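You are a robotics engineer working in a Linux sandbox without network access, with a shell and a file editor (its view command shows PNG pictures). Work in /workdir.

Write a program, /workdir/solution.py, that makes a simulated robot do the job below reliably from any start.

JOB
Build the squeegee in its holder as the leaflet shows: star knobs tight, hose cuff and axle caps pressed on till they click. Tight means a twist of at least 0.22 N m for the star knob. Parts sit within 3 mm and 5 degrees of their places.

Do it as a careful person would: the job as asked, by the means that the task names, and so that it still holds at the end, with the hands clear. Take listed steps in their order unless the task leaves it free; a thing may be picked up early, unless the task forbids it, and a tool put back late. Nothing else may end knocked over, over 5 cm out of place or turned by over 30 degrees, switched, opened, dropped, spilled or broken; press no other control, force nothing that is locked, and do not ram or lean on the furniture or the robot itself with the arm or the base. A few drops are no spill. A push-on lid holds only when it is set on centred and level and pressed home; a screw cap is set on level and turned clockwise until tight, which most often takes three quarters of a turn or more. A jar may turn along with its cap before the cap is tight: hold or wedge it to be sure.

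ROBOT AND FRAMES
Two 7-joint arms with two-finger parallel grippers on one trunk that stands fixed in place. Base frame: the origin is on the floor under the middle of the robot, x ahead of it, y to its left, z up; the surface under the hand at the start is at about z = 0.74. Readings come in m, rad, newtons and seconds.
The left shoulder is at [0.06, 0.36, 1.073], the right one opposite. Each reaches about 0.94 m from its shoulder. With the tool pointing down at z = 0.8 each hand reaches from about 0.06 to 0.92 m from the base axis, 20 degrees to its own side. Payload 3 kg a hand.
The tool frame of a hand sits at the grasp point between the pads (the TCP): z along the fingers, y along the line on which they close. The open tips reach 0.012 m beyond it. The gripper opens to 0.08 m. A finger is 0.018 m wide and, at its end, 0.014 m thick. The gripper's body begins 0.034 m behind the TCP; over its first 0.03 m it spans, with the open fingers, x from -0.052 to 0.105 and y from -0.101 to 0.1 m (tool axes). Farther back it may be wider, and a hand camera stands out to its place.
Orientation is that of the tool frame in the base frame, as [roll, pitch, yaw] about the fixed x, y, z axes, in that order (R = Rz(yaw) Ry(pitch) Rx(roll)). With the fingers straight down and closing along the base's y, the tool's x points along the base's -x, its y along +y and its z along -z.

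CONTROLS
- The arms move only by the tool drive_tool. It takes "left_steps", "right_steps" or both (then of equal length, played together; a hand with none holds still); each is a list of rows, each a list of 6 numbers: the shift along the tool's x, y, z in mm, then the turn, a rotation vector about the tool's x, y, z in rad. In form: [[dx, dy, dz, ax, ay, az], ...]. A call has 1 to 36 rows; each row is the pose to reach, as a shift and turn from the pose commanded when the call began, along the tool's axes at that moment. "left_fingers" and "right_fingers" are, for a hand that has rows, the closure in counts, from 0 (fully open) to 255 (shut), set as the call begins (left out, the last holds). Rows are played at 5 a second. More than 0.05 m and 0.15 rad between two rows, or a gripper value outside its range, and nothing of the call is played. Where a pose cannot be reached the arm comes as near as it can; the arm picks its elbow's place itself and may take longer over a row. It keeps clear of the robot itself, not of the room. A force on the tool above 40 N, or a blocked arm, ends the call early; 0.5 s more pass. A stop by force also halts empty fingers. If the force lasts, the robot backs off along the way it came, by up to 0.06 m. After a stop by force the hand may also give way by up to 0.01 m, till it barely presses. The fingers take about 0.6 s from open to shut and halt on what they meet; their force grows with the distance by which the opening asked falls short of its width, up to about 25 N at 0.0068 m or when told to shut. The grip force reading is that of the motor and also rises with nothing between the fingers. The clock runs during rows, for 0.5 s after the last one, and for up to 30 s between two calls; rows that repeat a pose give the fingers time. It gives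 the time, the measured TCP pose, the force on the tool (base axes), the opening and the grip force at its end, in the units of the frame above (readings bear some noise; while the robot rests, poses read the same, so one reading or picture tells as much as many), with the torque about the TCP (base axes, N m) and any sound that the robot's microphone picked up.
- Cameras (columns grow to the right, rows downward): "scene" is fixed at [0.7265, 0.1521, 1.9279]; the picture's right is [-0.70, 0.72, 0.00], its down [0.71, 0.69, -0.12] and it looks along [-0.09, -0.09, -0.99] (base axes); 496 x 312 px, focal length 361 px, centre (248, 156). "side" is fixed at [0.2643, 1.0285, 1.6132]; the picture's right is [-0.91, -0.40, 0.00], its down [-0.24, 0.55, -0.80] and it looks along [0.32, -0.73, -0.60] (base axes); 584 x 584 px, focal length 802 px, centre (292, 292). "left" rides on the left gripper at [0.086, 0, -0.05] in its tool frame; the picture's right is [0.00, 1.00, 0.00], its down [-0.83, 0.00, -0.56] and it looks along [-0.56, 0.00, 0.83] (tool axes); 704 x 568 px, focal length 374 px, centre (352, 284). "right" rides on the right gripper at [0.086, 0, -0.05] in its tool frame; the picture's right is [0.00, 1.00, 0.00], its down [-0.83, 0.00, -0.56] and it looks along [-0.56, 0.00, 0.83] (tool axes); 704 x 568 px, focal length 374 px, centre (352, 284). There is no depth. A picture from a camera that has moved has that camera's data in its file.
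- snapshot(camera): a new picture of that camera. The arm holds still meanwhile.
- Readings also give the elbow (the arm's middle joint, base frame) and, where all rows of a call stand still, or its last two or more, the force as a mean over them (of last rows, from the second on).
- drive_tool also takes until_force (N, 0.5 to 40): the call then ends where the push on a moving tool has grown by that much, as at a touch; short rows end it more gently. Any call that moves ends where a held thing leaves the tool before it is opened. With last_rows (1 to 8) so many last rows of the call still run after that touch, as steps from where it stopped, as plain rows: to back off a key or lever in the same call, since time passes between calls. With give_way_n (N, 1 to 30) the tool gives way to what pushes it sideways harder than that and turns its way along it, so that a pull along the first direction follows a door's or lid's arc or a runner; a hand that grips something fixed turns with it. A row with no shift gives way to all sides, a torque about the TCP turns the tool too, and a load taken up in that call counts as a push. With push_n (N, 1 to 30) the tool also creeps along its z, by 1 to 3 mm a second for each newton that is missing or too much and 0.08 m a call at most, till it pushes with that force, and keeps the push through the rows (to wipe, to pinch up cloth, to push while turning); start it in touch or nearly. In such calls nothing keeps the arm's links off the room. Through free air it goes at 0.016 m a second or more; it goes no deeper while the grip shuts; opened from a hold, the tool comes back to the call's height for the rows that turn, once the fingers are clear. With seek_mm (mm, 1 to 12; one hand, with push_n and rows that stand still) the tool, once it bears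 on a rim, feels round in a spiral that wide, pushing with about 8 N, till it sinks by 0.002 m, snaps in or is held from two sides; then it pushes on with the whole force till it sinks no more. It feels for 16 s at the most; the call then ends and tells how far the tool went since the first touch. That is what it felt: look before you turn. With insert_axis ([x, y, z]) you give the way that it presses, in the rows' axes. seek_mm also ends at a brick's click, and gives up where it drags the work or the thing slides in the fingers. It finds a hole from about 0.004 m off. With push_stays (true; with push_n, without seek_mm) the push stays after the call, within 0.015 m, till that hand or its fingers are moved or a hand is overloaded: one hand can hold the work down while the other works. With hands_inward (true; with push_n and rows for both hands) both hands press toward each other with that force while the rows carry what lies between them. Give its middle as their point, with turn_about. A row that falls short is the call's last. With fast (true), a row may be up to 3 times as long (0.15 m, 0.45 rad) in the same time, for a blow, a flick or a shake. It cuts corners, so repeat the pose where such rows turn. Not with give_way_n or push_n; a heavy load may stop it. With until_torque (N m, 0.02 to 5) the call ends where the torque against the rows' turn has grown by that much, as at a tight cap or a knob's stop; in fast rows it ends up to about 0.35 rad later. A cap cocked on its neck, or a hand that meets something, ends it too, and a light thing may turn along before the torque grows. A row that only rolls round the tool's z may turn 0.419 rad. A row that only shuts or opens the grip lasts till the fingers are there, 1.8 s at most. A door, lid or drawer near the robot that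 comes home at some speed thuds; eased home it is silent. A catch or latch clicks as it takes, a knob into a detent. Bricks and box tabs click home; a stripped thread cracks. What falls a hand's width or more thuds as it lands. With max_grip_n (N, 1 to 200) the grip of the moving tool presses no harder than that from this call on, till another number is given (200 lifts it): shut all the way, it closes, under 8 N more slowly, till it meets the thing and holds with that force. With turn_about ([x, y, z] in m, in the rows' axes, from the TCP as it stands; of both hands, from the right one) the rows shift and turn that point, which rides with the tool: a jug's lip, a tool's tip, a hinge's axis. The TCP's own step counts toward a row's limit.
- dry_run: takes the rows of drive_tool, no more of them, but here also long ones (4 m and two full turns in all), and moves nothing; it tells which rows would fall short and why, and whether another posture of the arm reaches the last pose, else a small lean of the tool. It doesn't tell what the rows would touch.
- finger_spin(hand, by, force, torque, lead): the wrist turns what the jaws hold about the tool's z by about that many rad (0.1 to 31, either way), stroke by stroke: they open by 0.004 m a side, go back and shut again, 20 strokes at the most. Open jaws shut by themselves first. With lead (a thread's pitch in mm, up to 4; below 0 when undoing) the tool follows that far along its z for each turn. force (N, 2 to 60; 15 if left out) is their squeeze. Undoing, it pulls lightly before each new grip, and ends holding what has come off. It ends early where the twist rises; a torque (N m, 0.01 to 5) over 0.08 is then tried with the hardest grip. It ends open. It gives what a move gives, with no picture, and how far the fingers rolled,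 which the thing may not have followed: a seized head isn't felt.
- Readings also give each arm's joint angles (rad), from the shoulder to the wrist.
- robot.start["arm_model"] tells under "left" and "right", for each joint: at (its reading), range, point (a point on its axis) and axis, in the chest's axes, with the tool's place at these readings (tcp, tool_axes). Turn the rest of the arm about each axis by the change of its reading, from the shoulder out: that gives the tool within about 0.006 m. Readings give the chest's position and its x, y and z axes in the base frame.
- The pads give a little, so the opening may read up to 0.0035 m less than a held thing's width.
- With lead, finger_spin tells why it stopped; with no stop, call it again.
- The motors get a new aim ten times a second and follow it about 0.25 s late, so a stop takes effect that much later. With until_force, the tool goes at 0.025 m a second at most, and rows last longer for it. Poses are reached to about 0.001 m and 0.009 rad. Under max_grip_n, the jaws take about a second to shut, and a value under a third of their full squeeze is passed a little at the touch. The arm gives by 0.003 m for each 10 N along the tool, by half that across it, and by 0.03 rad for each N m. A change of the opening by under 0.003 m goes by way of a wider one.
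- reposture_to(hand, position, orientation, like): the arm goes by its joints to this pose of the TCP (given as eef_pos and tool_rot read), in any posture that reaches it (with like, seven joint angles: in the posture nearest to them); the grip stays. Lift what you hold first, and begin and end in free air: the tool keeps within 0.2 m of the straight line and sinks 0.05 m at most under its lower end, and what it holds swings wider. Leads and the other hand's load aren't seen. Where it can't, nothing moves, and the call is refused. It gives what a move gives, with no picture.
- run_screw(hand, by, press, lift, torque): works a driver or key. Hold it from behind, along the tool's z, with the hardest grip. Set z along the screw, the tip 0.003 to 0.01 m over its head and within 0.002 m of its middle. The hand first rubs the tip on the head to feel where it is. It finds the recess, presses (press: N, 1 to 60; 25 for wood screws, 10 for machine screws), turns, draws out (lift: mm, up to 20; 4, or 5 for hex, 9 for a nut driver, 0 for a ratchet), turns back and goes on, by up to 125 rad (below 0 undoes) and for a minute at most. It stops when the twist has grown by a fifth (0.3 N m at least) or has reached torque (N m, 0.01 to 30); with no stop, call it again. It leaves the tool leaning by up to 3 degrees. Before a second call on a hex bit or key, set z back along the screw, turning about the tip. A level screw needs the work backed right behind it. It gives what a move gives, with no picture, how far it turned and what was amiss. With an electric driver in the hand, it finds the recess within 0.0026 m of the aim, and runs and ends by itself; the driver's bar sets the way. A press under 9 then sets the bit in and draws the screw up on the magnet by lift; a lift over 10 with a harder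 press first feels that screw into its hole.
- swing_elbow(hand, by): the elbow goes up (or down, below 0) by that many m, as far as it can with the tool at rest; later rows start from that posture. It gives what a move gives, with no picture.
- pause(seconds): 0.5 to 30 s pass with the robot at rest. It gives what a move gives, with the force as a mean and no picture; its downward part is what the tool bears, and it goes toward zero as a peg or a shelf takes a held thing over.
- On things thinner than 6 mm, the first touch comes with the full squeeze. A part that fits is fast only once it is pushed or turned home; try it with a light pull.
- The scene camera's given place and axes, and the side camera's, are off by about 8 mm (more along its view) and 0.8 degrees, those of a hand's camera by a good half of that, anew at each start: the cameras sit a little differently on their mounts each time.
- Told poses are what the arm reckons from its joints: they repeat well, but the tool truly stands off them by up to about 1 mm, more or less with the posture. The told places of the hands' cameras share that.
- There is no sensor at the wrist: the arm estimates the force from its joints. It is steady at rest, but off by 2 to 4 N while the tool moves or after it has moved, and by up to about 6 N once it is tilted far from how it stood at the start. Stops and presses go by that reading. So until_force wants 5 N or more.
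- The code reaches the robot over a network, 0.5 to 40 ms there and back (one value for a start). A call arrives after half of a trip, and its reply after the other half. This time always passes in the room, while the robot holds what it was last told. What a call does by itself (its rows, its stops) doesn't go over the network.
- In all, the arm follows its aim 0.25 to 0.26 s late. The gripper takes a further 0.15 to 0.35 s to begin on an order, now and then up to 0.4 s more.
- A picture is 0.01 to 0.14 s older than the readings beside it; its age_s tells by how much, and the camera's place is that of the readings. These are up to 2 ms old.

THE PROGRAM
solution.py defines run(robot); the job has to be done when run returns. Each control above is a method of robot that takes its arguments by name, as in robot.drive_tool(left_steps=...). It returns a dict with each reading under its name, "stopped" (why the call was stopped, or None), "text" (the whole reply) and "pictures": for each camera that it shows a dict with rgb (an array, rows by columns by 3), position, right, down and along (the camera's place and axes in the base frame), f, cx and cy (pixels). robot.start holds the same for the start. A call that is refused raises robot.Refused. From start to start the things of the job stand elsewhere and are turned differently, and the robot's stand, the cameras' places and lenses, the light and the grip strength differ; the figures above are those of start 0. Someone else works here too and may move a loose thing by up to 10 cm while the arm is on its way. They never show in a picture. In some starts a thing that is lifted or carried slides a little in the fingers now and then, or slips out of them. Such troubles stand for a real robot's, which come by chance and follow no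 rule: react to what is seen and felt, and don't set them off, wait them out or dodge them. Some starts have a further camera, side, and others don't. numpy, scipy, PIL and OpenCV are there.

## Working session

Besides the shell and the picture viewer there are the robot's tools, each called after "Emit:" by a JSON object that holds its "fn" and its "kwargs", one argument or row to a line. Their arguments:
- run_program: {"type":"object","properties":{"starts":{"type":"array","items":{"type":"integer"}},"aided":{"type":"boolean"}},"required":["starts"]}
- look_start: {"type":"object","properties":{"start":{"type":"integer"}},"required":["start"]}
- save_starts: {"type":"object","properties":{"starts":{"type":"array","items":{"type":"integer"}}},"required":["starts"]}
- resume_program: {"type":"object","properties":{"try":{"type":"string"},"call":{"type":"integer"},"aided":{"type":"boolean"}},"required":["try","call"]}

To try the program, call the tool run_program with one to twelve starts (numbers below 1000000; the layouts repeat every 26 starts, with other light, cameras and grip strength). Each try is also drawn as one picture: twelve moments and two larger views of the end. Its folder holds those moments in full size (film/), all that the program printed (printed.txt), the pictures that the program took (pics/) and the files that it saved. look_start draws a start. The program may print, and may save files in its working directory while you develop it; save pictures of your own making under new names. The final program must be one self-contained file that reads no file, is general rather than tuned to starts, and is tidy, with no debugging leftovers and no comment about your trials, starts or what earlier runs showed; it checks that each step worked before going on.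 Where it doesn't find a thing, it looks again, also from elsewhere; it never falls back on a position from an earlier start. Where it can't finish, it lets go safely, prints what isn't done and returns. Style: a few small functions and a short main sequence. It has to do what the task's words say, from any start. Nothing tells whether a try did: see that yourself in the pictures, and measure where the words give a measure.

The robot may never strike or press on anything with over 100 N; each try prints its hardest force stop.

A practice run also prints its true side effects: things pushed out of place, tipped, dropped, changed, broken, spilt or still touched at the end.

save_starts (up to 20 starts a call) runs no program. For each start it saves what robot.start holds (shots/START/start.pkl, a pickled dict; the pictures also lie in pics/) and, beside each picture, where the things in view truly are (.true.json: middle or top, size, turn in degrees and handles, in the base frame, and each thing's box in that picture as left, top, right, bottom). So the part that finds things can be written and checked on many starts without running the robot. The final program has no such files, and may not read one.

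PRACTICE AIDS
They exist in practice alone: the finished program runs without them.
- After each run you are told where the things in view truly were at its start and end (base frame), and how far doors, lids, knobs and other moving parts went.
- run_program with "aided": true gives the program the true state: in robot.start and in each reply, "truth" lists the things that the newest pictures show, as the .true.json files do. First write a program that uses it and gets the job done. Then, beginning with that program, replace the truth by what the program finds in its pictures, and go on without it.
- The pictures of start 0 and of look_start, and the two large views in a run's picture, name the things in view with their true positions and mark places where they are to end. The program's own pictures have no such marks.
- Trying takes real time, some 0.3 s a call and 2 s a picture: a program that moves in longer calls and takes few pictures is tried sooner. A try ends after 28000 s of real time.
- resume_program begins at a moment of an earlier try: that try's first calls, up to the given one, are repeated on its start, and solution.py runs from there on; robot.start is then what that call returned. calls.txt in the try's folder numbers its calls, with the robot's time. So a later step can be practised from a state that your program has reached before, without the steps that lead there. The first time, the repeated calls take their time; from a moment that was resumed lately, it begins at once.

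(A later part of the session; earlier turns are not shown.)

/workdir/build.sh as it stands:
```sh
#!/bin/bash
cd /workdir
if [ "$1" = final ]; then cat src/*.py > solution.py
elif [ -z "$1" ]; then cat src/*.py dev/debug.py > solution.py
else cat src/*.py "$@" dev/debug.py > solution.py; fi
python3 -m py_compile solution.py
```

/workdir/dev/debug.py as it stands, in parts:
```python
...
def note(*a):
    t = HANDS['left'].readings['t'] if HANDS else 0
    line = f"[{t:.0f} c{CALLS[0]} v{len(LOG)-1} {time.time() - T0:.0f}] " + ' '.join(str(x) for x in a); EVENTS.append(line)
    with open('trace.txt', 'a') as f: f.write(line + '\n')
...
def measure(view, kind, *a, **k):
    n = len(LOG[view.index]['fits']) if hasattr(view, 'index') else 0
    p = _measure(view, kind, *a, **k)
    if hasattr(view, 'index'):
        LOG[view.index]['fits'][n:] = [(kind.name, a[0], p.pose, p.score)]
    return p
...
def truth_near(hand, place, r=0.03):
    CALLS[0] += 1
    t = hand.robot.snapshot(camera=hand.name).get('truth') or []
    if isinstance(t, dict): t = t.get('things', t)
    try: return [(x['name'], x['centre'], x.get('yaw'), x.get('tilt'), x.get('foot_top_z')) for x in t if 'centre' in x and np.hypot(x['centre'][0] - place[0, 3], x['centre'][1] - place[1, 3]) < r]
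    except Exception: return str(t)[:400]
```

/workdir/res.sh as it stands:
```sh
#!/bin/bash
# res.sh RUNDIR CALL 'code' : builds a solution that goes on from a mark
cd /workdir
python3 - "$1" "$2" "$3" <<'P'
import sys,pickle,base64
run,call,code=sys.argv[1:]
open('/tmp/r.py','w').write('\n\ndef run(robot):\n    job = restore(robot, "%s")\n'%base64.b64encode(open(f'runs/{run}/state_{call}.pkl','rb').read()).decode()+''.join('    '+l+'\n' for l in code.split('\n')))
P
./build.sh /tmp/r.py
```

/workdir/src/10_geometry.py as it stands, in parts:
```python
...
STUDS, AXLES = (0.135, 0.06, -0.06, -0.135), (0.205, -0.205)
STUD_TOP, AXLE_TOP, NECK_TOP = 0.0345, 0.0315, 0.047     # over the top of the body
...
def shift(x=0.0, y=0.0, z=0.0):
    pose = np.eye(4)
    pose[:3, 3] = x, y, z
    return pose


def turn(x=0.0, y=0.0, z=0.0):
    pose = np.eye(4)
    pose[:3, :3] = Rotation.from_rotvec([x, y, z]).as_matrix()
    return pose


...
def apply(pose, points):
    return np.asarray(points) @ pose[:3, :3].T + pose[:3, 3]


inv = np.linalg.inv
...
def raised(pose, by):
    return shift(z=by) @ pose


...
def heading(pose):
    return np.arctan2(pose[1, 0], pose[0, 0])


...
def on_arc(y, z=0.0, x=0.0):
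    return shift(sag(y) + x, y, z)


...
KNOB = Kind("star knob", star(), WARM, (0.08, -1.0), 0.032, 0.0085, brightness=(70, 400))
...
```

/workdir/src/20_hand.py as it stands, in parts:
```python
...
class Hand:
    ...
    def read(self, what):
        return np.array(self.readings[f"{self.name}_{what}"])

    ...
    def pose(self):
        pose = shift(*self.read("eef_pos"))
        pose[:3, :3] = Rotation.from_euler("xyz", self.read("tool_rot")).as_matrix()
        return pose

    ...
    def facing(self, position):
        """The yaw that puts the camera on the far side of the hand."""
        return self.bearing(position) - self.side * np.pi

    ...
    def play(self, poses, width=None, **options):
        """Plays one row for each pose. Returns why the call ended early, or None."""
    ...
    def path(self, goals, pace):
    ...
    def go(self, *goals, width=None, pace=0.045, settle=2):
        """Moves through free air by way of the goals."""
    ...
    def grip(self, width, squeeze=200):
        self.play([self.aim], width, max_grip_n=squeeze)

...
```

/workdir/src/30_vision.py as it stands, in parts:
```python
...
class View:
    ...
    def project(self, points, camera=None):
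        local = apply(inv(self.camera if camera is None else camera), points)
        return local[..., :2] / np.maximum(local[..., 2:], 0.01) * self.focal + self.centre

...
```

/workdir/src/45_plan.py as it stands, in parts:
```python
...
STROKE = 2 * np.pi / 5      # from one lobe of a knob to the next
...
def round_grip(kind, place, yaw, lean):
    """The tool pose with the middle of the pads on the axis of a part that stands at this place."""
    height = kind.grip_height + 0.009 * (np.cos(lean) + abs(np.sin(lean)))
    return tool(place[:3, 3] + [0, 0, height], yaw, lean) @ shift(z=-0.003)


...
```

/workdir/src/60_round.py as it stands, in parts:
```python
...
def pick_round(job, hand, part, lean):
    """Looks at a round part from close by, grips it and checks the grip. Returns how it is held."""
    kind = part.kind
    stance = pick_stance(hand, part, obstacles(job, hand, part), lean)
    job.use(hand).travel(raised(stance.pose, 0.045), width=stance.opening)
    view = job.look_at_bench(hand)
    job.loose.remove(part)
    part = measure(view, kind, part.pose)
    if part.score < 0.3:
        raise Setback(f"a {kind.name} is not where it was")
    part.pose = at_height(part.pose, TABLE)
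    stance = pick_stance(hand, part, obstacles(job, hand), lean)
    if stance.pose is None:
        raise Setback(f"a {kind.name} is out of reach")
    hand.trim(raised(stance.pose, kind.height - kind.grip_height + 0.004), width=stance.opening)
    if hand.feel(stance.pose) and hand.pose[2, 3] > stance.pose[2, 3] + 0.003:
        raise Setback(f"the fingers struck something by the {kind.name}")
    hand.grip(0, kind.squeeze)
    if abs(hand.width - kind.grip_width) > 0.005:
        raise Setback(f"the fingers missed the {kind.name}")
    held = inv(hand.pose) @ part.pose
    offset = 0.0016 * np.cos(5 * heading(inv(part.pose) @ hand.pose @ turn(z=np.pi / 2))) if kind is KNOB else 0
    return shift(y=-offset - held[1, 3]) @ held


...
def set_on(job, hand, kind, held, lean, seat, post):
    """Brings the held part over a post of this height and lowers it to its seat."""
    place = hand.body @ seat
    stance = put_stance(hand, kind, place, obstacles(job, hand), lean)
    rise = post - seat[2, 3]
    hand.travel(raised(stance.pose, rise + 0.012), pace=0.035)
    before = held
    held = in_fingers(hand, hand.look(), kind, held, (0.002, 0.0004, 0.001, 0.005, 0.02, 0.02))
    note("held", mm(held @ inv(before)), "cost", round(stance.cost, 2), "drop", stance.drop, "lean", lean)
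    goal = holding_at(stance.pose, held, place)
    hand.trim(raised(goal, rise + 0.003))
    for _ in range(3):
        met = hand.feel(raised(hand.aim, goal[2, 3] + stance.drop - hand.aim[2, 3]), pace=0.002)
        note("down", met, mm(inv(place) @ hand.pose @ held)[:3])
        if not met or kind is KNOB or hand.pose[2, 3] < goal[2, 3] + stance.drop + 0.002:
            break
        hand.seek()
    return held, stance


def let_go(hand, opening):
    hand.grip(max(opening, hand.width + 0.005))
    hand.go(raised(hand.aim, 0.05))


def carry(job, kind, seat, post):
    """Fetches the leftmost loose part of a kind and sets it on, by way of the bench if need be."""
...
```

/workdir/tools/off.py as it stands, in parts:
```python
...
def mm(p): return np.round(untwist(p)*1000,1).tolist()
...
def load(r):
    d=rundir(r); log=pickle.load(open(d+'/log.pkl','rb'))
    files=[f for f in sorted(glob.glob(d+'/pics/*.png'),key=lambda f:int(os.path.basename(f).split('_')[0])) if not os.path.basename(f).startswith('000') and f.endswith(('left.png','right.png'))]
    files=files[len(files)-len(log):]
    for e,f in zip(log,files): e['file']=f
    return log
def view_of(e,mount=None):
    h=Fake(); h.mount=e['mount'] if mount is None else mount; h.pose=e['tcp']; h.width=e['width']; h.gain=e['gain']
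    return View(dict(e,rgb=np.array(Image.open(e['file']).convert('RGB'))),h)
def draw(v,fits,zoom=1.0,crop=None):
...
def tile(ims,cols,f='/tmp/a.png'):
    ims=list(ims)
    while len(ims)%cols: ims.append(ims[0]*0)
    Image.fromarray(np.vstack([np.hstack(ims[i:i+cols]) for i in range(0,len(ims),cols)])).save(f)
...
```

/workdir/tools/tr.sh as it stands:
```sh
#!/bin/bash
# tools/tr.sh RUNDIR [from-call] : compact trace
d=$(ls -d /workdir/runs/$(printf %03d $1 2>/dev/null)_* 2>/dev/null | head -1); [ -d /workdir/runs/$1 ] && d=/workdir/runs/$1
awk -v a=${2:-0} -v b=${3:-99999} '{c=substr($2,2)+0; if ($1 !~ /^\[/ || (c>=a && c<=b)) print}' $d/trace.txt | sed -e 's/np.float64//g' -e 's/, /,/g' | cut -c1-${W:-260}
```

View /tmp/c.png

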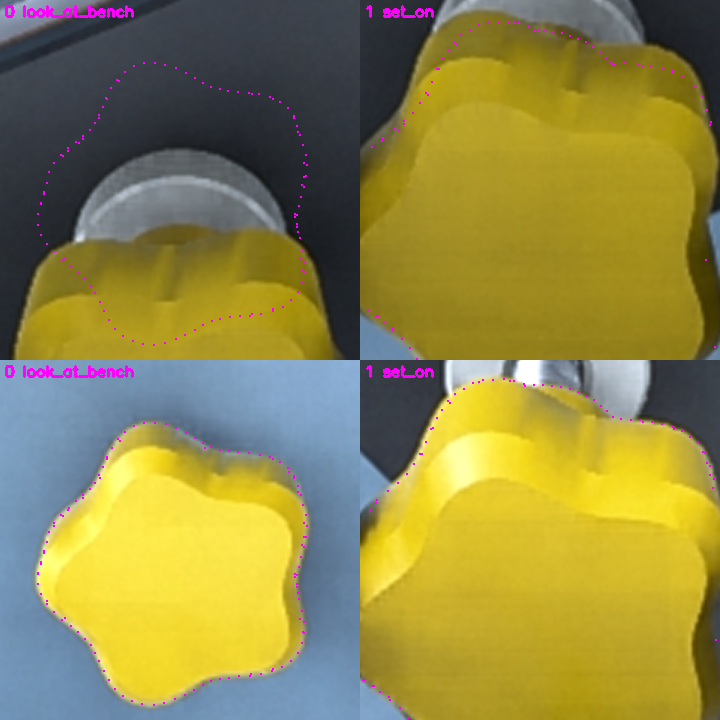

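```bash
cd /workdir; ls runs/016_start13/pics | grep png | tr '\n' ' '; python3 - <<'E'
import sys; sys.path.insert(0,'tools')
from off import *
log=load('runs/016_start13')
fs=sorted(glob.glob('runs/016_start13/pics/*left.png'))[-9:]
ims=[]
for e,f in zip(log,fs):
    e['file']=f; v=view_of(e); n,g,p,s=e['fits'][-1]; print(f,s,mm(inv(g)@p))
    ims.append(draw(v,[(n,p)],2,(*v.project(apply(p,[0,0,.013])),420)))
e=log[1]; v=view_of(e); n,g,p,s=e['fits'][-1]
for sp in [(0.002,0.0004,0.002,0.005,0.1,0.02),(0.003,0.0004,0.003,0.02,0.2,0.05)]:
    q=measure(v,KNOB,p,sp,e['tcp']); print(q.score,mm(inv(g)@q.pose), q.pose[:3,2])
ims.append(draw(v,[(n,q.pose)],2,(*v.project(apply(p,[0,0,.013])),420)))
tile(ims,3)
E
```

```text
180_right.png 183_left.png 190_left.png 194_left.png 196_left.png 201_left.png 203_left.png 205_left.png 208_left.png 210_left.png runs/016_start13/pics/183_left.png 0.6554621848739496 [-0.2, -0.1, -0.1, 0.0, 0.0, -3.9]
runs/016_start13/pics/190_left.png 0.4 [-0.1, 1.4, -2.8, 9.9, 4.4, -19.8]
0.5867768595041323 [-0.2, 1.9, -3.1, 14.6, 12.7, -23.9] [ 0.0163 -0.003   0.9999]
0.5811965811965812 [-0.1, 1.7, -3.0, 3.0, 10.3, -21.2] [0.0056 0.0021 1.    ]
```

View /tmp/a.png

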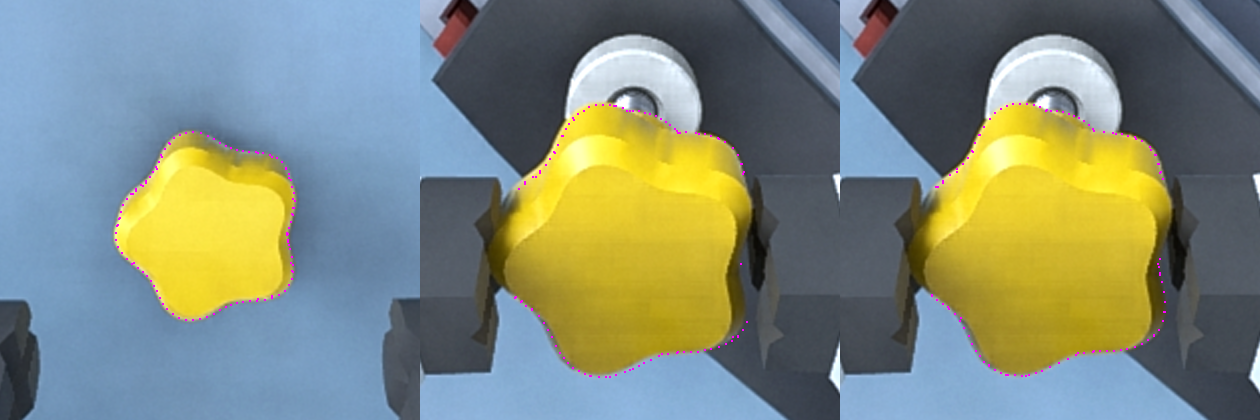

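```bash
cd /workdir; awk 'NR>=158 && NR<=200 {printf "%s:%.1f ", $1, $2-p} {p=$2}' runs/015_start13/calls.txt; echo; awk 'NR>=158 && NR<=180 {printf "%s:%.1f ", $1, $2-p} {p=$2}' runs/013_start13/calls.txt; echo; grep -E " c(160|162|180) " runs/015_start13/trace.txt | cut -c150-500
```

```text
158:17.1 159:3.0 160:3.8 161:3.3 162:3.9 163:3.1 164:2.5 165:3.1 166:2.6 167:3.4 168:3.0 169:3.4 170:2.6 171:3.4 172:3.2 173:3.1 174:3.1 175:3.3 176:2.9 177:3.5 178:2.9 179:3.1 180:2.5 181:2.9 182:2.3 183:2.9 184:3.1 185:3.0 186:2.6 187:2.9 188:3.1 189:3.4 190:3.0 191:2.9 192:3.1 193:2.9 194:3.0 195:3.0 196:2.8 197:2.5 198:3.0 199:3.5 200:2.8 
158:0.0 159:2.8 160:4.2 161:1.7 162:2.7 163:3.5 164:1.7 165:2.7 166:3.5 167:1.6 168:2.8 169:3.9 170:1.7 171:2.7 172:3.5 173:1.6 174:2.8 175:4.1 176:1.6 177:2.7 178:4.2 179:1.6 180:2.7 
 -0.19, -0.12] w 0.0415 0.1 
03, -0.07] w 0.0415 0.1 
 0.01, -0.14] w 0.0421 0.0 
```

```bash
cd /workdir; python3 - <<'E'
s=open('src/60_round.py').read()
s=s.replace('''    offset = 0.0016 * np.cos(5 * heading(inv(part.pose) @ hand.pose @ turn(z=np.pi / 2))) if kind is KNOB else 0
    return shift(y=-offset - held[1, 3]) @ held
''','''    return shift(y=-held[1, 3]) @ held
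''')
s=s.replace("(0.002, 0.0004, 0.001, 0.005, 0.02, 0.02)","(0.002, 0.0006, 0.002, 0.005, 0.02, 0.02)")
open('src/60_round.py','w').write(s)
E
cat > /tmp/code.txt <<'E'
seat = on_arc(STUDS[0], 0.026)
hand, lean, held, stance = carry(job, KNOB, seat, STUD_TOP)
axis = shift(*(hand.pose @ held)[:3, 3])
note("truth", truth_near(hand, axis))
start = raised(hand.aim, -0.001)
hand.play([axis @ turn(z=-a) @ inv(axis) @ start for a in np.linspace(0, STROKE, 10)[1:]])
hand.grip(0.044)
face = hand.facing(axis[:3, 3])
def at(k, a, f, lean):
    a = a - STROKE / 2
    return round_grip(KNOB, raised(axis, -min(0.00025 * (k + 1.5 + a / STROKE), 0.007)), face + 0.27 - f * a, lean) @ turn(z=(1 - f) * a)
k = 0
for f, lean, w in ((0, 0.36, 0.0315), (0.5, 0.36, 0.0315), (0, 0.2, 0.0315), (0, 0.2, 0.0)):
    hand.go(at(k, 0, f, lean), settle=0)
    for _ in range(5):
        rows = [at(k, a, f, lean) for a in np.linspace(0, STROKE, 4)]
        e = hand.play(rows[:1] + rows, w, fast=True)
        k += 1
        e = hand.play(rows[-1:] + [at(k, a, f, lean) for a in np.linspace(STROKE, 0, 4)], 0.044, fast=True)
    note("truth", truth_near(hand, axis))
let_go(hand, 0.045)
E
./res.sh 012_start13 145 "$(cat /tmp/code.txt)"
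```

```text
(no output)
```

Emit:
{"fn": "resume_program", "kwargs": {
  "try": "012_start13",
  "call": 145,
  "aided": true
}}

```text
start 13: the program ran to its end; ended at 373 s after 65 calls; force stops 0; side effects: none; picture: runs/017_start13/film.png
truly, at the start (base frame, m): notched rubber strip middle [0.707, 0.0, 0.764], turned -90.0 degrees; plain rubber strip middle [0.662, 0.0, 0.764], turned -90.0 degrees; clamp cover middle [0.788, 0.011, 0.744], turned -94.0 degrees; thick washer middle [0.847, 0.213, 0.744], turned 169.0 degrees; thick washer middle [0.727, 0.393, 0.744], turned -31.0 degrees; thick washer middle [0.866, -0.272, 0.744], turned -151.0 degrees; thick washer middle [0.827, -0.414, 0.744], turned 71.0 degrees; flanged bush middle [0.827, 0.449, 0.75], turned -114.0 degrees; bumper wheel middle [0.735, 0.265, 0.748], turned 138.0 degrees; flanged bush middle [0.696, -0.413, 0.75], turned -80.0 degrees; bumper wheel middle [0.779, -0.312, 0.748], turned -148.0 degrees; neck seal middle [0.834, 0.361, 0.744], turned 57.0 degrees; debris grid middle [0.648, -0.255, 0.749], turned 101.0 degrees; star knob middle [0.729, 0.45, 0.753], turned -43.0 degrees; star knob middle [0.653, 0.216, 0.753], turned -104.0 degrees; star knob middle [0.766, -0.204, 0.753], turned 102.0 degrees
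truly, at the end (base frame, m): notched rubber strip middle [0.889, 0.001, 0.777], turned -90.0 degrees; plain rubber strip middle [0.846, -0.001, 0.777], turned -90.0 degrees; clamp cover middle [0.868, -0.001, 0.805], turned -90.0 degrees; thick washer middle [0.859, 0.059, 0.814], turned 175.0 degrees; thick washer middle [0.871, 0.134, 0.814], turned -49.0 degrees; thick washer middle [0.859, -0.06, 0.814], turned -153.0 degrees; thick washer middle [0.871, -0.135, 0.814], turned 90.0 degrees; flanged bush middle [0.827, 0.449, 0.75], turned -114.0 degrees; bumper wheel middle [0.735, 0.265, 0.748], turned 138.0 degrees; flanged bush middle [0.696, -0.413, 0.75], turned -80.0 degrees; bumper wheel middle [0.779, -0.312, 0.748], turned -148.0 degrees; neck seal middle [0.834, 0.361, 0.744], turned 57.0 degrees; debris grid middle [0.648, -0.255, 0.749], turned 101.0 degrees; star knob middle [0.871, 0.135, 0.833], turned -24.0 degrees; star knob middle [0.653, 0.216, 0.753], turned -104.0 degrees; star knob middle [0.766, -0.204, 0.753], turned 102.0 degrees
real s 434 cpu 2
```

```bash
cd /workdir; W=200 tools/tr.sh 017_start13 154 | sed -e "s/run>run//" -e "s/{'fast': True}/F/" | awk '/truth|held|down/ || NR%5<2'
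```

```text
[278 c154 v1 31] held [-0.3,-0.3,0.5,-0.2,-7.8,5.4] cost 0.11 drop 0 lean 0.4
[281 c157 v1 48] down True [-0.3,-0.9,7.5]
[281 c158 v1 50] truth [('thick washer',[0.872,0.135,0.814],-49.0,0,[0.81,0.818]),('star knob',[0.871,0.135,0.838],-18.0,0,[0.825,0.852])]
[290 c162 v1 94] l  5 w>0.0315 F p [0.869,0.1344,0.846] miss [-0.1,0.2,-1.2,-13.6,3.1,-11.3] F [0.2,-0.9,0.7] T [-0.57,0.26,-0.13] w 0.0343 20.7 
[292 c163 v1 100] l  5 w>0.0440 F p [0.8697,0.1358,0.8473] miss [0.6,1.6,0.1,-5.1,-2.6,-0.4] F [-0.6,1.9,0.9] T [-0.15,0.08,-0.19] w 0.0442 0.0 
[299 c167 v1 138] l  5 w>0.0440 F p [0.8694,0.1358,0.8469] miss [0.3,1.6,0.2,-4.8,0.1,-1.8] F [-0.3,2.2,0.6] T [-0.19,0.08,-0.11] w 0.0442 0.1 
[301 c168 v1 149] l  5 w>0.0315 F p [0.8691,0.1348,0.8459] miss [0.0,0.6,-0.5,-13.6,3.0,-4.3] F [-1.2,-1.1,1.7] T [-0.49,0.32,-0.19] w 0.0342 19.9 
[307 c172 v1 173] truth [('thick washer',[0.871,0.135,0.814],-49.0,0,[0.81,0.818]),('star knob',[0.871,0.135,0.837],-69.0,0,[0.824,0.85])]
[308 c173 v1 174] l run>go 1   p [0.869,0.1345,0.846] miss [-0.1,0.6,-0.2,-4.6,-1.4,-2.5] F [-1.7,-0.5,1.3] T [0.03,-0.05,-0.14] w 0.0442 0.0 
[316 c177 v1 216] l  5 w>0.0440 F p [0.8695,0.1348,0.8454] miss [0.4,0.9,-0.3,-0.4,-0.7,-3.2] F [-1.0,0.4,0.6] T [-0.02,0.03,-0.23] w 0.0441 0.1 
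[318 c178 v1 227] l  5 w>0.0315 F p [0.8686,0.1343,0.8459] miss [-0.5,-0.3,0.5,-13.3,4.6,-5.1] F [-1.1,-0.3,2.1] T [-0.75,0.42,-0.29] w 0.0342 19.2 
[326 c182 v1 263] l  5 w>0.0315 F p [0.8688,0.1344,0.8447] miss [-0.3,-0.2,-0.2,-17.0,1.2,-8.4] F [-1.0,-0.9,1.4] T [-0.56,0.38,-0.09] w 0.0342 20.2 
[328 c183 v1 269] l  5 w>0.0440 F p [0.8693,0.1348,0.8452] miss [0.2,0.9,0.3,0.2,-7.8,0.5] F [-0.7,1.8,1.7] T [-0.07,0.07,-0.06] w 0.0442 0.1 
[328 c184 v1 271] truth [('thick washer',[0.87,0.135,0.814],-49.0,0,[0.81,0.818]),('star knob',[0.871,0.135,0.836],-47.0,0,[0.823,0.849])]
[333 c187 v1 287] l  5 w>0.0440 F p [0.8699,0.1354,0.8435] miss [0.4,1.2,-0.3,1.1,-4.9,-1.8] F [-1.1,1.1,0.9] T [-0.03,-0.09,-0.12] w 0.0439 0.1 
[335 c188 v1 295] l  5 w>0.0315 F p [0.8697,0.134,0.8434] miss [0.2,-0.2,-0.2,-14.2,7.4,-7.3] F [1.2,-1.7,0.9] T [-0.47,0.43,-0.05] w 0.034 19.6 
[343 c192 v1 320] l  5 w>0.0315 F p [0.8696,0.1342,0.8429] miss [0.1,-0.0,-0.2,-13.8,4.6,-5.0] F [0.6,-1.4,0.8] T [-0.4,0.39,-0.19] w 0.034 19.6 
[345 c193 v1 325] l  5 w>0.0440 F p [0.8705,0.1353,0.8422] miss [1.0,1.1,-0.9,-4.2,2.4,2.2] F [-0.7,0.7,0.8] T [-0.06,0.08,-0.08] w 0.0439 0.1 
[350 c196 v1 343] truth [('thick washer',[0.87,0.135,0.814],-49.0,0,[0.81,0.818]),('star knob',[0.871,0.135,0.835],-27.0,0,[0.822,0.848])]
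[350 c197 v1 344] l run>go 1   p [0.8702,0.1353,0.8428] miss [0.7,1.1,-0.0,-1.8,-0.8,-10.8] F [-1.1,0.5,1.6] T [-0.12,0.07,-0.13] w 0.0439 0.1 
[352 c198 v1 352] l  5 w>0.0000 F p [0.8696,0.1342,0.8423] miss [0.1,-0.0,-0.3,-22.5,11.1,-8.7] F [-0.2,-0.9,0.0] T [-0.96,0.45,-0.17] w 0.0338 34.7 
[360 c202 v1 382] l  5 w>0.0000 F p [0.869,0.1343,0.8422] miss [-0.5,0.1,0.1,-27.5,6.1,-11.0] F [-0.1,-1.7,2.7] T [-0.62,0.76,-0.16] w 0.034 35.0 
[362 c203 v1 388] l  5 w>0.0440 F p [0.87,0.1355,0.8415] miss [0.5,1.3,-0.6,-5.2,-4.6,2.4] F [-2.2,0.9,0.1] T [0.05,-0.25,-0.02] w 0.0439 0.1 
[370 c207 v1 430] l  5 w>0.0440 F p [0.8705,0.1352,0.8429] miss [1.0,1.0,1.3,-1.6,-4.4,-0.2] F [-0.6,0.7,0.5] T [-0.08,0.06,-0.2] w 0.0437 0.0 
[370 c208 v1 432] truth [('thick washer',[0.871,0.134,0.814],-49.0,0,[0.81,0.818]),('star knob',[0.871,0.135,0.833],-24.0,0,[0.82,0.846])]
```

Emit:
{"fn": "run_program", "kwargs": {
  "starts": [1,2,3,4,5,6,7,8]
}}

```text
start 1: the program ran to its end; ended at 169 s after 83 calls; force stops 0; side effects: none; picture: runs/018_start1/film.png
truly, at the start (base frame, m): notched rubber strip middle [0.657, -0.077, 0.764], turned -90.0 degrees; plain rubber strip middle [0.602, -0.032, 0.764], turned -89.0 degrees; clamp cover middle [0.733, -0.053, 0.744], turned -89.0 degrees; thick washer middle [0.625, 0.424, 0.744], turned 2.0 degrees; thick washer middle [0.683, 0.204, 0.744], turned 137.0 degrees; thick washer middle [0.777, -0.271, 0.744], turned -158.0 degrees; thick washer middle [0.676, -0.482, 0.744], turned 13.0 degrees; flanged bush middle [0.652, 0.484, 0.75], turned -83.0 degrees; bumper wheel middle [0.762, 0.2, 0.748], turned 156.0 degrees; flanged bush middle [0.861, -0.319, 0.75], turned 39.0 degrees; bumper wheel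 middle [0.669, -0.398, 0.748], turned -109.0 degrees; neck seal middle [0.641, 0.276, 0.744], turned 59.0 degrees; debris grid middle [0.83, -0.427, 0.749], turned 103.0 degrees; star knob middle [0.626, 0.207, 0.753], turned -76.0 degrees; star knob middle [0.724, 0.29, 0.753], turned 113.0 degrees; star knob middle [0.725, -0.304, 0.753], turned -93.0 degrees
truly, at the end (base frame, m): notched rubber strip middle [0.839, -0.048, 0.777], turned -90.0 degrees; plain rubber strip middle [0.797, -0.108, 0.8], turned -85.0 degrees; clamp cover middle [0.817, -0.05, 0.824], turned -90.0 degrees; thick washer middle [0.625, 0.424, 0.744], turned 2.0 degrees; thick washer middle [0.683, 0.204, 0.744], turned 137.0 degrees; thick washer middle [0.777, -0.271, 0.744], turned -158.0 degrees; thick washer middle [0.676, -0.482, 0.744], turned 13.0 degrees; flanged bush middle [0.652, 0.484, 0.75], turned -83.0 degrees; bumper wheel middle [0.762, 0.2, 0.748], turned 156.0 degrees; flanged bush middle [0.861, -0.319, 0.75], turned 39.0 degrees; bumper wheel middle [0.669, -0.398, 0.748], turned -109.0 degrees; neck seal middle [0.641, 0.276, 0.744], turned 59.0 degrees; debris grid middle [0.83, -0.427, 0.749], turned 103.0 degrees; star knob middle [0.626, 0.207, 0.753], turned -76.0 degrees; star knob middle [0.724, 0.29, 0.753], turned 113.0 degrees; star knob middle [0.725, -0.304, 0.753], turned -93.0 degrees
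mark survey 29; mark plain 44; mark notched 59; mark cover hover 75; mark cover 83; real s 275 cpu 18

start 2: the program ran to its end; ended at 105 s after 48 calls; force stops 0; side effects: none; picture: runs/018_start2/film.png
truly, at the start (base frame, m): notched rubber strip middle [0.657, 0.05, 0.764], turned -90.0 degrees; plain rubber strip middle [0.602, 0.009, 0.764], turned -89.0 degrees; clamp cover middle [0.732, 0.05, 0.744], turned -89.0 degrees; thick washer middle [0.701, 0.452, 0.744], turned 97.0 degrees; thick washer middle [0.699, 0.299, 0.744], turned -159.0 degrees; thick washer middle [0.753, -0.154, 0.744], turned -166.0 degrees; thick washer middle [0.808, -0.173, 0.744], turned 161.0 degrees; flanged bush middle [0.68, 0.369, 0.75], turned -52.0 degrees; bumper wheel middle [0.863, 0.296, 0.748], turned 87.0 degrees; flanged bush middle [0.812, -0.469, 0.75], turned -88.0 degrees; bumper wheel middle [0.638, -0.324, 0.748], turned 83.0 degrees; neck seal middle [0.671, 0.517, 0.744], turned 124.0 degrees; debris grid middle [0.856, -0.302, 0.749], turned 169.0 degrees; star knob middle [0.783, 0.385, 0.753], turned -180.0 degrees; star knob middle [0.614, 0.29, 0.753], turned 18.0 degrees; star knob middle [0.766, -0.23, 0.753], turned -34.0 degrees
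truly, at the end (base frame, m): notched rubber strip middle [0.609, 0.036, 0.764], turned -85.0 degrees; plain rubber strip middle [0.795, 0.051, 0.777], turned -90.0 degrees; clamp cover middle [0.732, 0.05, 0.744], turned -89.0 degrees; thick washer middle [0.701, 0.452, 0.744], turned 97.0 degrees; thick washer middle [0.699, 0.299, 0.744], turned -159.0 degrees; thick washer middle [0.753, -0.154, 0.744], turned -166.0 degrees; thick washer middle [0.808, -0.173, 0.744], turned 161.0 degrees; flanged bush middle [0.68, 0.369, 0.75], turned -52.0 degrees; bumper wheel middle [0.863, 0.296, 0.748], turned 87.0 degrees; flanged bush middle [0.812, -0.469, 0.75], turned -88.0 degrees; bumper wheel middle [0.638, -0.324, 0.748], turned 83.0 degrees; neck seal middle [0.671, 0.517, 0.744], turned 124.0 degrees; debris grid middle [0.856, -0.302, 0.749], turned 169.0 degrees; star knob middle [0.783, 0.385, 0.753], turned -180.0 degrees; star knob middle [0.614, 0.29, 0.753], turned 18.0 degrees; star knob middle [0.766, -0.23, 0.753], turned -34.0 degrees
mark survey 29; mark plain 44; Traceback (most recent call last):
  File "solution.py", line 1099, in run
    try: _run(robot)
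         ~~~~^^^^^^^
  File "solution.py", line 1039, in run
    fit_strip(job, NOTCHED, SLOT_OFFSET)
    ~~~~~~~~~^^^^^^^^^^^^^^^^^^^^^^^^^^^
  File "solution.py", line 892, in fit_strip
    held = pick_arc(job, hand, find_arc(job, hand, kind), grip, 0.03, squeeze)
  File "solution.py", line 861, in pick_arc
    raise Setback(f"the {part.kind.name} is not where it was")
<run_path>.Setback: the notched rubber strip is not where it was

real s 169 cpu 15

start 3: the program ran to its end; ended at 83 s after 35 calls; force stops 0; side effects: wj sq plain is still touched; picture: runs/018_start3/film.png
truly, at the start (base frame, m): notched rubber strip middle [0.657, 0.1, 0.764], turned -90.0 degrees; plain rubber strip middle [0.612, 0.1, 0.764], turned -90.0 degrees; clamp cover middle [0.736, 0.115, 0.744], turned -90.0 degrees; thick washer middle [0.565, 0.209, 0.744], turned 2.0 degrees; thick washer middle [0.728, 0.344, 0.744], turned 105.0 degrees; thick washer middle [0.616, -0.223, 0.744], turned -87.0 degrees; thick washer middle [0.565, 0.023, 0.744], turned 123.0 degrees; flanged bush middle [0.639, 0.404, 0.75], turned -17.0 degrees; bumper wheel middle [0.636, 0.475, 0.748], turned 63.0 degrees; flanged bush middle [0.917, -0.152, 0.75], turned -53.0 degrees; bumper wheel middle [0.738, -0.157, 0.748], turned 79.0 degrees; neck seal middle [0.755, 0.494, 0.744], turned 173.0 degrees; debris grid middle [0.675, -0.272, 0.749], turned 45.0 degrees; star knob middle [0.834, 0.427, 0.753], turned 42.0 degrees; star knob middle [0.618, 0.342, 0.753], turned 58.0 degrees; star knob middle [0.658, -0.141, 0.753], turned 110.0 degrees
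truly, at the end (base frame, m): notched rubber strip middle [0.657, 0.1, 0.764], turned -90.0 degrees; plain rubber strip middle [0.622, 0.07, 0.764], turned -91.0 degrees; clamp cover middle [0.736, 0.115, 0.744], turned -90.0 degrees; thick washer middle [0.565, 0.209, 0.744], turned 2.0 degrees; thick washer middle [0.728, 0.344, 0.744], turned 105.0 degrees; thick washer middle [0.616, -0.223, 0.744], turned -87.0 degrees; thick washer middle [0.565, 0.023, 0.744], turned 123.0 degrees; flanged bush middle [0.639, 0.404, 0.75], turned -17.0 degrees; bumper wheel middle [0.636, 0.475, 0.748], turned 63.0 degrees; flanged bush middle [0.917, -0.152, 0.75], turned -53.0 degrees; bumper wheel middle [0.738, -0.157, 0.748], turned 79.0 degrees; neck seal middle [0.755, 0.494, 0.744], turned 173.0 degrees; debris grid middle [0.675, -0.272, 0.749], turned 45.0 degrees; star knob middle [0.834, 0.427, 0.753], turned 42.0 degrees; star knob middle [0.618, 0.342, 0.753], turned 58.0 degrees; star knob middle [0.658, -0.141, 0.753], turned 110.0 degrees
mark survey 29; Traceback (most recent call last):
  File "solution.py", line 1099, in run
    try: _run(robot)
         ~~~~^^^^^^^
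  File "solution.py", line 1037, in run
    fit_strip(job, PLAIN, -SLOT_OFFSET)
    ~~~~~~~~~^^^^^^^^^^^^^^^^^^^^^^^^^^
  File "solution.py", line 892, in fit_strip
    held = pick_arc(job, hand, find_arc(job, hand, kind), grip, 0.03, squeeze)
  File "solution.py", line 864, in pick_arc
    raise Setback(f"the fingers struck the {part.kind.name}")
<run_path>.Setback: the fingers struck the plain rubber strip

real s 155 cpu 15

start 4: the program ran to its end; ended at 173 s after 83 calls; force stops 0; side effects: none; picture: runs/018_start4/film.png
truly, at the start (base frame, m): notched rubber strip middle [0.7, 0.014, 0.764], turned -90.0 degrees; plain rubber strip middle [0.641, 0.001, 0.764], turned -87.0 degrees; clamp cover middle [0.783, -0.016, 0.744], turned -91.0 degrees; thick washer middle [0.659, 0.331, 0.744], turned 154.0 degrees; thick washer middle [0.692, 0.42, 0.744], turned -151.0 degrees; thick washer middle [0.7, -0.19, 0.744], turned -86.0 degrees; thick washer middle [0.643, -0.333, 0.744], turned 77.0 degrees; flanged bush middle [0.734, 0.277, 0.75], turned -100.0 degrees; bumper wheel middle [0.817, 0.239, 0.748], turned -30.0 degrees; flanged bush middle [0.724, -0.395, 0.75], turned 42.0 degrees; bumper wheel middle [0.723, -0.3, 0.748], turned -126.0 degrees; neck seal middle [0.838, 0.426, 0.744], turned 76.0 degrees; debris grid middle [0.675, -0.408, 0.749], turned 165.0 degrees; star knob middle [0.678, 0.258, 0.753], turned 13.0 degrees; star knob middle [0.842, 0.324, 0.753], turned 118.0 degrees; star knob middle [0.811, -0.385, 0.753], turned -4.0 degrees
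truly, at the end (base frame, m): notched rubber strip middle [0.889, 0.0, 0.777], turned -90.0 degrees; plain rubber strip middle [0.845, 0.0, 0.777], turned -90.0 degrees; clamp cover middle [0.867, 0.0, 0.805], turned -90.0 degrees; thick washer middle [0.659, 0.331, 0.744], turned 154.0 degrees; thick washer middle [0.692, 0.42, 0.744], turned -151.0 degrees; thick washer middle [0.695, -0.193, 0.744], turned -81.0 degrees; thick washer middle [0.643, -0.333, 0.744], turned 77.0 degrees; flanged bush middle [0.734, 0.277, 0.75], turned -100.0 degrees; bumper wheel middle [0.817, 0.239, 0.748], turned -30.0 degrees; flanged bush middle [0.724, -0.395, 0.75], turned 42.0 degrees; bumper wheel middle [0.723, -0.3, 0.748], turned -126.0 degrees; neck seal middle [0.838, 0.426, 0.744], turned 76.0 degrees; debris grid middle [0.675, -0.408, 0.749], turned 165.0 degrees; star knob middle [0.678, 0.258, 0.753], turned 13.0 degrees; star knob middle [0.842, 0.324, 0.753], turned 118.0 degrees; star knob middle [0.811, -0.385, 0.753], turned -4.0 degrees
mark survey 29; mark plain 44; mark notched 59; mark cover hover 75; mark cover 83; real s 259 cpu 18

start 5: the program ran to its end; ended at 174 s after 83 calls; force stops 0; side effects: none; picture: runs/018_start5/film.png
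truly, at the start (base frame, m): notched rubber strip middle [0.65, 0.165, 0.764], turned -90.0 degrees; plain rubber strip middle [0.592, 0.146, 0.764], turned -88.0 degrees; clamp cover middle [0.732, 0.158, 0.744], turned -93.0 degrees; thick washer middle [0.846, 0.58, 0.744], turned 55.0 degrees; thick washer middle [0.717, 0.373, 0.744], turned -4.0 degrees; thick washer middle [0.575, -0.34, 0.744], turned 97.0 degrees; thick washer middle [0.589, -0.27, 0.744], turned -34.0 degrees; flanged bush middle [0.757, 0.523, 0.75], turned 117.0 degrees; bumper wheel middle [0.739, 0.455, 0.748], turned 33.0 degrees; flanged bush middle [0.689, -0.299, 0.75], turned -168.0 degrees; bumper wheel middle [0.691, -0.215, 0.748], turned 121.0 degrees; neck seal middle [0.632, 0.469, 0.744], turned -77.0 degrees; debris grid middle [0.714, -0.065, 0.749], turned -179.0 degrees; star knob middle [0.9, 0.538, 0.753], turned 90.0 degrees; star knob middle [0.664, 0.573, 0.753], turned 1.0 degrees; star knob middle [0.653, -0.089, 0.753], turned 147.0 degrees
truly, at the end (base frame, m): notched rubber strip middle [0.84, 0.151, 0.777], turned -90.0 degrees; plain rubber strip middle [0.796, 0.152, 0.777], turned -90.0 degrees; clamp cover middle [0.817, 0.15, 0.805], turned -90.0 degrees; thick washer middle [0.846, 0.58, 0.744], turned 55.0 degrees; thick washer middle [0.717, 0.373, 0.744], turned -4.0 degrees; thick washer middle [0.575, -0.34, 0.744], turned 97.0 degrees; thick washer middle [0.589, -0.27, 0.744], turned -34.0 degrees; flanged bush middle [0.757, 0.523, 0.75], turned 117.0 degrees; bumper wheel middle [0.739, 0.455, 0.748], turned 33.0 degrees; flanged bush middle [0.689, -0.299, 0.75], turned -168.0 degrees; bumper wheel middle [0.691, -0.215, 0.748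], turned 121.0 degrees; neck seal middle [0.632, 0.469, 0.744], turned -77.0 degrees; debris grid middle [0.714, -0.065, 0.749], turned -179.0 degrees; star knob middle [0.9, 0.538, 0.753], turned 90.0 degrees; star knob middle [0.664, 0.573, 0.753], turned 1.0 degrees; star knob middle [0.653, -0.089, 0.753], turned 147.0 degrees
mark survey 29; mark plain 44; mark notched 59; mark cover hover 75; mark cover 83; real s 287 cpu 18

start 6: the program ran to its end; ended at 187 s after 90 calls; force stops 0; side effects: none; picture: runs/018_start6/film.png
truly, at the start (base frame, m): notched rubber strip middle [0.657, -0.05, 0.764], turned -90.0 degrees; plain rubber strip middle [0.595, -0.013, 0.764], turned -87.0 degrees; clamp cover middle [0.738, -0.1, 0.744], turned -87.0 degrees; thick washer middle [0.873, 0.298, 0.744], turned 22.0 degrees; thick washer middle [0.691, 0.285, 0.744], turned 141.0 degrees; thick washer middle [0.696, -0.309, 0.744], turned -10.0 degrees; thick washer middle [0.889, -0.3, 0.744], turned -24.0 degrees; flanged bush middle [0.668, 0.399, 0.75], turned -179.0 degrees; bumper wheel middle [0.809, 0.216, 0.748], turned 153.0 degrees; flanged bush middle [0.599, -0.241, 0.75], turned -167.0 degrees; bumper wheel middle [0.84, -0.428, 0.748], turned 111.0 degrees; neck seal middle [0.606, 0.411, 0.744], turned 139.0 degrees; debris grid middle [0.645, -0.259, 0.749], turned -139.0 degrees; star knob middle [0.828, 0.396, 0.753], turned -174.0 degrees; star knob middle [0.692, 0.223, 0.753], turned -19.0 degrees; star knob middle [0.662, -0.403, 0.753], turned 35.0 degrees
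truly, at the end (base frame, m): notched rubber strip middle [0.84, -0.05, 0.777], turned -90.0 degrees; plain rubber strip middle [0.796, -0.051, 0.777], turned -90.0 degrees; clamp cover middle [0.818, -0.05, 0.805], turned -90.0 degrees; thick washer middle [0.873, 0.298, 0.744], turned 22.0 degrees; thick washer middle [0.691, 0.285, 0.744], turned 141.0 degrees; thick washer middle [0.696, -0.309, 0.744], turned -10.0 degrees; thick washer middle [0.889, -0.3, 0.744], turned -24.0 degrees; flanged bush middle [0.668, 0.399, 0.75], turned -179.0 degrees; bumper wheel middle [0.809, 0.216, 0.748], turned 153.0 degrees; flanged bush middle [0.599, -0.241, 0.75], turned -167.0 degrees; bumper wheel middle [0.84, -0.428, 0.748], turned 111.0 degrees; neck seal middle [0.606, 0.411, 0.744], turned 139.0 degrees; debris grid middle [0.64, -0.261, 0.749], turned -141.0 degrees; star knob middle [0.828, 0.396, 0.753], turned -174.0 degrees; star knob middle [0.692, 0.223, 0.753], turned -19.0 degrees; star knob middle [0.662, -0.403, 0.753], turned 35.0 degrees
mark survey 29; mark plain 45; mark notched 62; mark cover hover 82; mark cover 90; real s 279 cpu 19

start 7: the program ran to its end; ended at 177 s after 84 calls; force stops 0; side effects: none; picture: runs/018_start7/film.png
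truly, at the start (base frame, m): notched rubber strip middle [0.657, 0.0, 0.764], turned -90.0 degrees; plain rubber strip middle [0.603, 0.0, 0.764], turned -91.0 degrees; clamp cover middle [0.72, 0.0, 0.744], turned -90.0 degrees; thick washer middle [0.662, 0.407, 0.744], turned -56.0 degrees; thick washer middle [0.743, 0.229, 0.744], turned -98.0 degrees; thick washer middle [0.723, -0.207, 0.744], turned -110.0 degrees; thick washer middle [0.684, -0.416, 0.744], turned 73.0 degrees; flanged bush middle [0.695, 0.501, 0.75], turned 145.0 degrees; bumper wheel middle [0.737, 0.29, 0.748], turned 170.0 degrees; flanged bush middle [0.59, -0.24, 0.75], turned -2.0 degrees; bumper wheel middle [0.645, -0.55, 0.748], turned 162.0 degrees; neck seal middle [0.844, 0.27, 0.744], turned 53.0 degrees; debris grid middle [0.824, -0.223, 0.749], turned 90.0 degrees; star knob middle [0.781, 0.403, 0.753], turned 110.0 degrees; star knob middle [0.599, 0.462, 0.753], turned -95.0 degrees; star knob middle [0.898, -0.257, 0.753], turned -88.0 degrees
truly, at the end (base frame, m): notched rubber strip middle [0.839, 0.001, 0.777], turned -90.0 degrees; plain rubber strip middle [0.795, 0.0, 0.777], turned -90.0 degrees; clamp cover middle [0.816, 0.0, 0.805], turned -90.0 degrees; thick washer middle [0.662, 0.407, 0.744], turned -56.0 degrees; thick washer middle [0.743, 0.229, 0.744], turned -98.0 degrees; thick washer middle [0.723, -0.207, 0.744], turned -110.0 degrees; thick washer middle [0.684, -0.416, 0.744], turned 73.0 degrees; flanged bush middle [0.695, 0.501, 0.75], turned 145.0 degrees; bumper wheel middle [0.737, 0.29, 0.748], turned 170.0 degrees; flanged bush middle [0.59, -0.24, 0.75], turned -2.0 degrees; bumper wheel middle [0.645, -0.55, 0.748], turned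 162.0 degrees; neck seal middle [0.844, 0.27, 0.744], turned 53.0 degrees; debris grid middle [0.824, -0.223, 0.749], turned 90.0 degrees; star knob middle [0.781, 0.403, 0.753], turned 110.0 degrees; star knob middle [0.599, 0.462, 0.753], turned -95.0 degrees; star knob middle [0.898, -0.257, 0.753], turned -88.0 degrees
mark survey 29; mark plain 43; mark notched 60; mark cover hover 76; mark cover 84; real s 300 cpu 19

start 8: the program ran to its end; ended at 176 s after 84 calls; force stops 0; side effects: none; picture: runs/018_start8/film.png
truly, at the start (base frame, m): notched rubber strip middle [0.657, -0.05, 0.764], turned -90.0 degrees; plain rubber strip middle [0.603, -0.059, 0.764], turned -93.0 degrees; clamp cover middle [0.72, -0.05, 0.744], turned -90.0 degrees; thick washer middle [0.832, 0.163, 0.744], turned 10.0 degrees; thick washer middle [0.755, 0.199, 0.744], turned -72.0 degrees; thick washer middle [0.591, -0.362, 0.744], turned 88.0 degrees; thick washer middle [0.827, -0.523, 0.744], turned 89.0 degrees; flanged bush middle [0.595, 0.199, 0.75], turned -64.0 degrees; bumper wheel middle [0.847, 0.341, 0.748], turned 179.0 degrees; flanged bush middle [0.913, -0.354, 0.75], turned 101.0 degrees; bumper wheel middle [0.661, -0.295, 0.748], turned 57.0 degrees; neck seal middle [0.911, 0.141, 0.744], turned -5.0 degrees; debris grid middle [0.735, -0.273, 0.749], turned -172.0 degrees; star knob middle [0.74, 0.256, 0.753], turned -106.0 degrees; star knob middle [0.663, 0.196, 0.753], turned -9.0 degrees; star knob middle [0.835, -0.46, 0.753], turned 138.0 degrees
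truly, at the end (base frame, m): notched rubber strip middle [0.839, -0.05, 0.777], turned -90.0 degrees; plain rubber strip middle [0.795, -0.05, 0.777], turned -90.0 degrees; clamp cover middle [0.818, -0.051, 0.805], turned -90.0 degrees; thick washer middle [0.832, 0.163, 0.744], turned 10.0 degrees; thick washer middle [0.755, 0.199, 0.744], turned -72.0 degrees; thick washer middle [0.591, -0.362, 0.744], turned 88.0 degrees; thick washer middle [0.827, -0.523, 0.744], turned 89.0 degrees; flanged bush middle [0.595, 0.199, 0.75], turned -64.0 degrees; bumper wheel middle [0.847, 0.341, 0.748], turned 179.0 degrees; flanged bush middle [0.913, -0.354, 0.75], turned 101.0 degrees; bumper wheel middle [0.661, -0.295, 0.748], turned 57.0 degrees; neck seal middle [0.911, 0.141, 0.744], turned -5.0 degrees; debris grid middle [0.735, -0.273, 0.749], turned -172.0 degrees; star knob middle [0.74, 0.256, 0.753], turned -106.0 degrees; star knob middle [0.663, 0.196, 0.753], turned -9.0 degrees; star knob middle [0.835, -0.46, 0.753], turned 138.0 degrees
mark survey 29; mark plain 45; mark notched 60; mark cover hover 76; mark cover 84; real s 266 cpu 16
```

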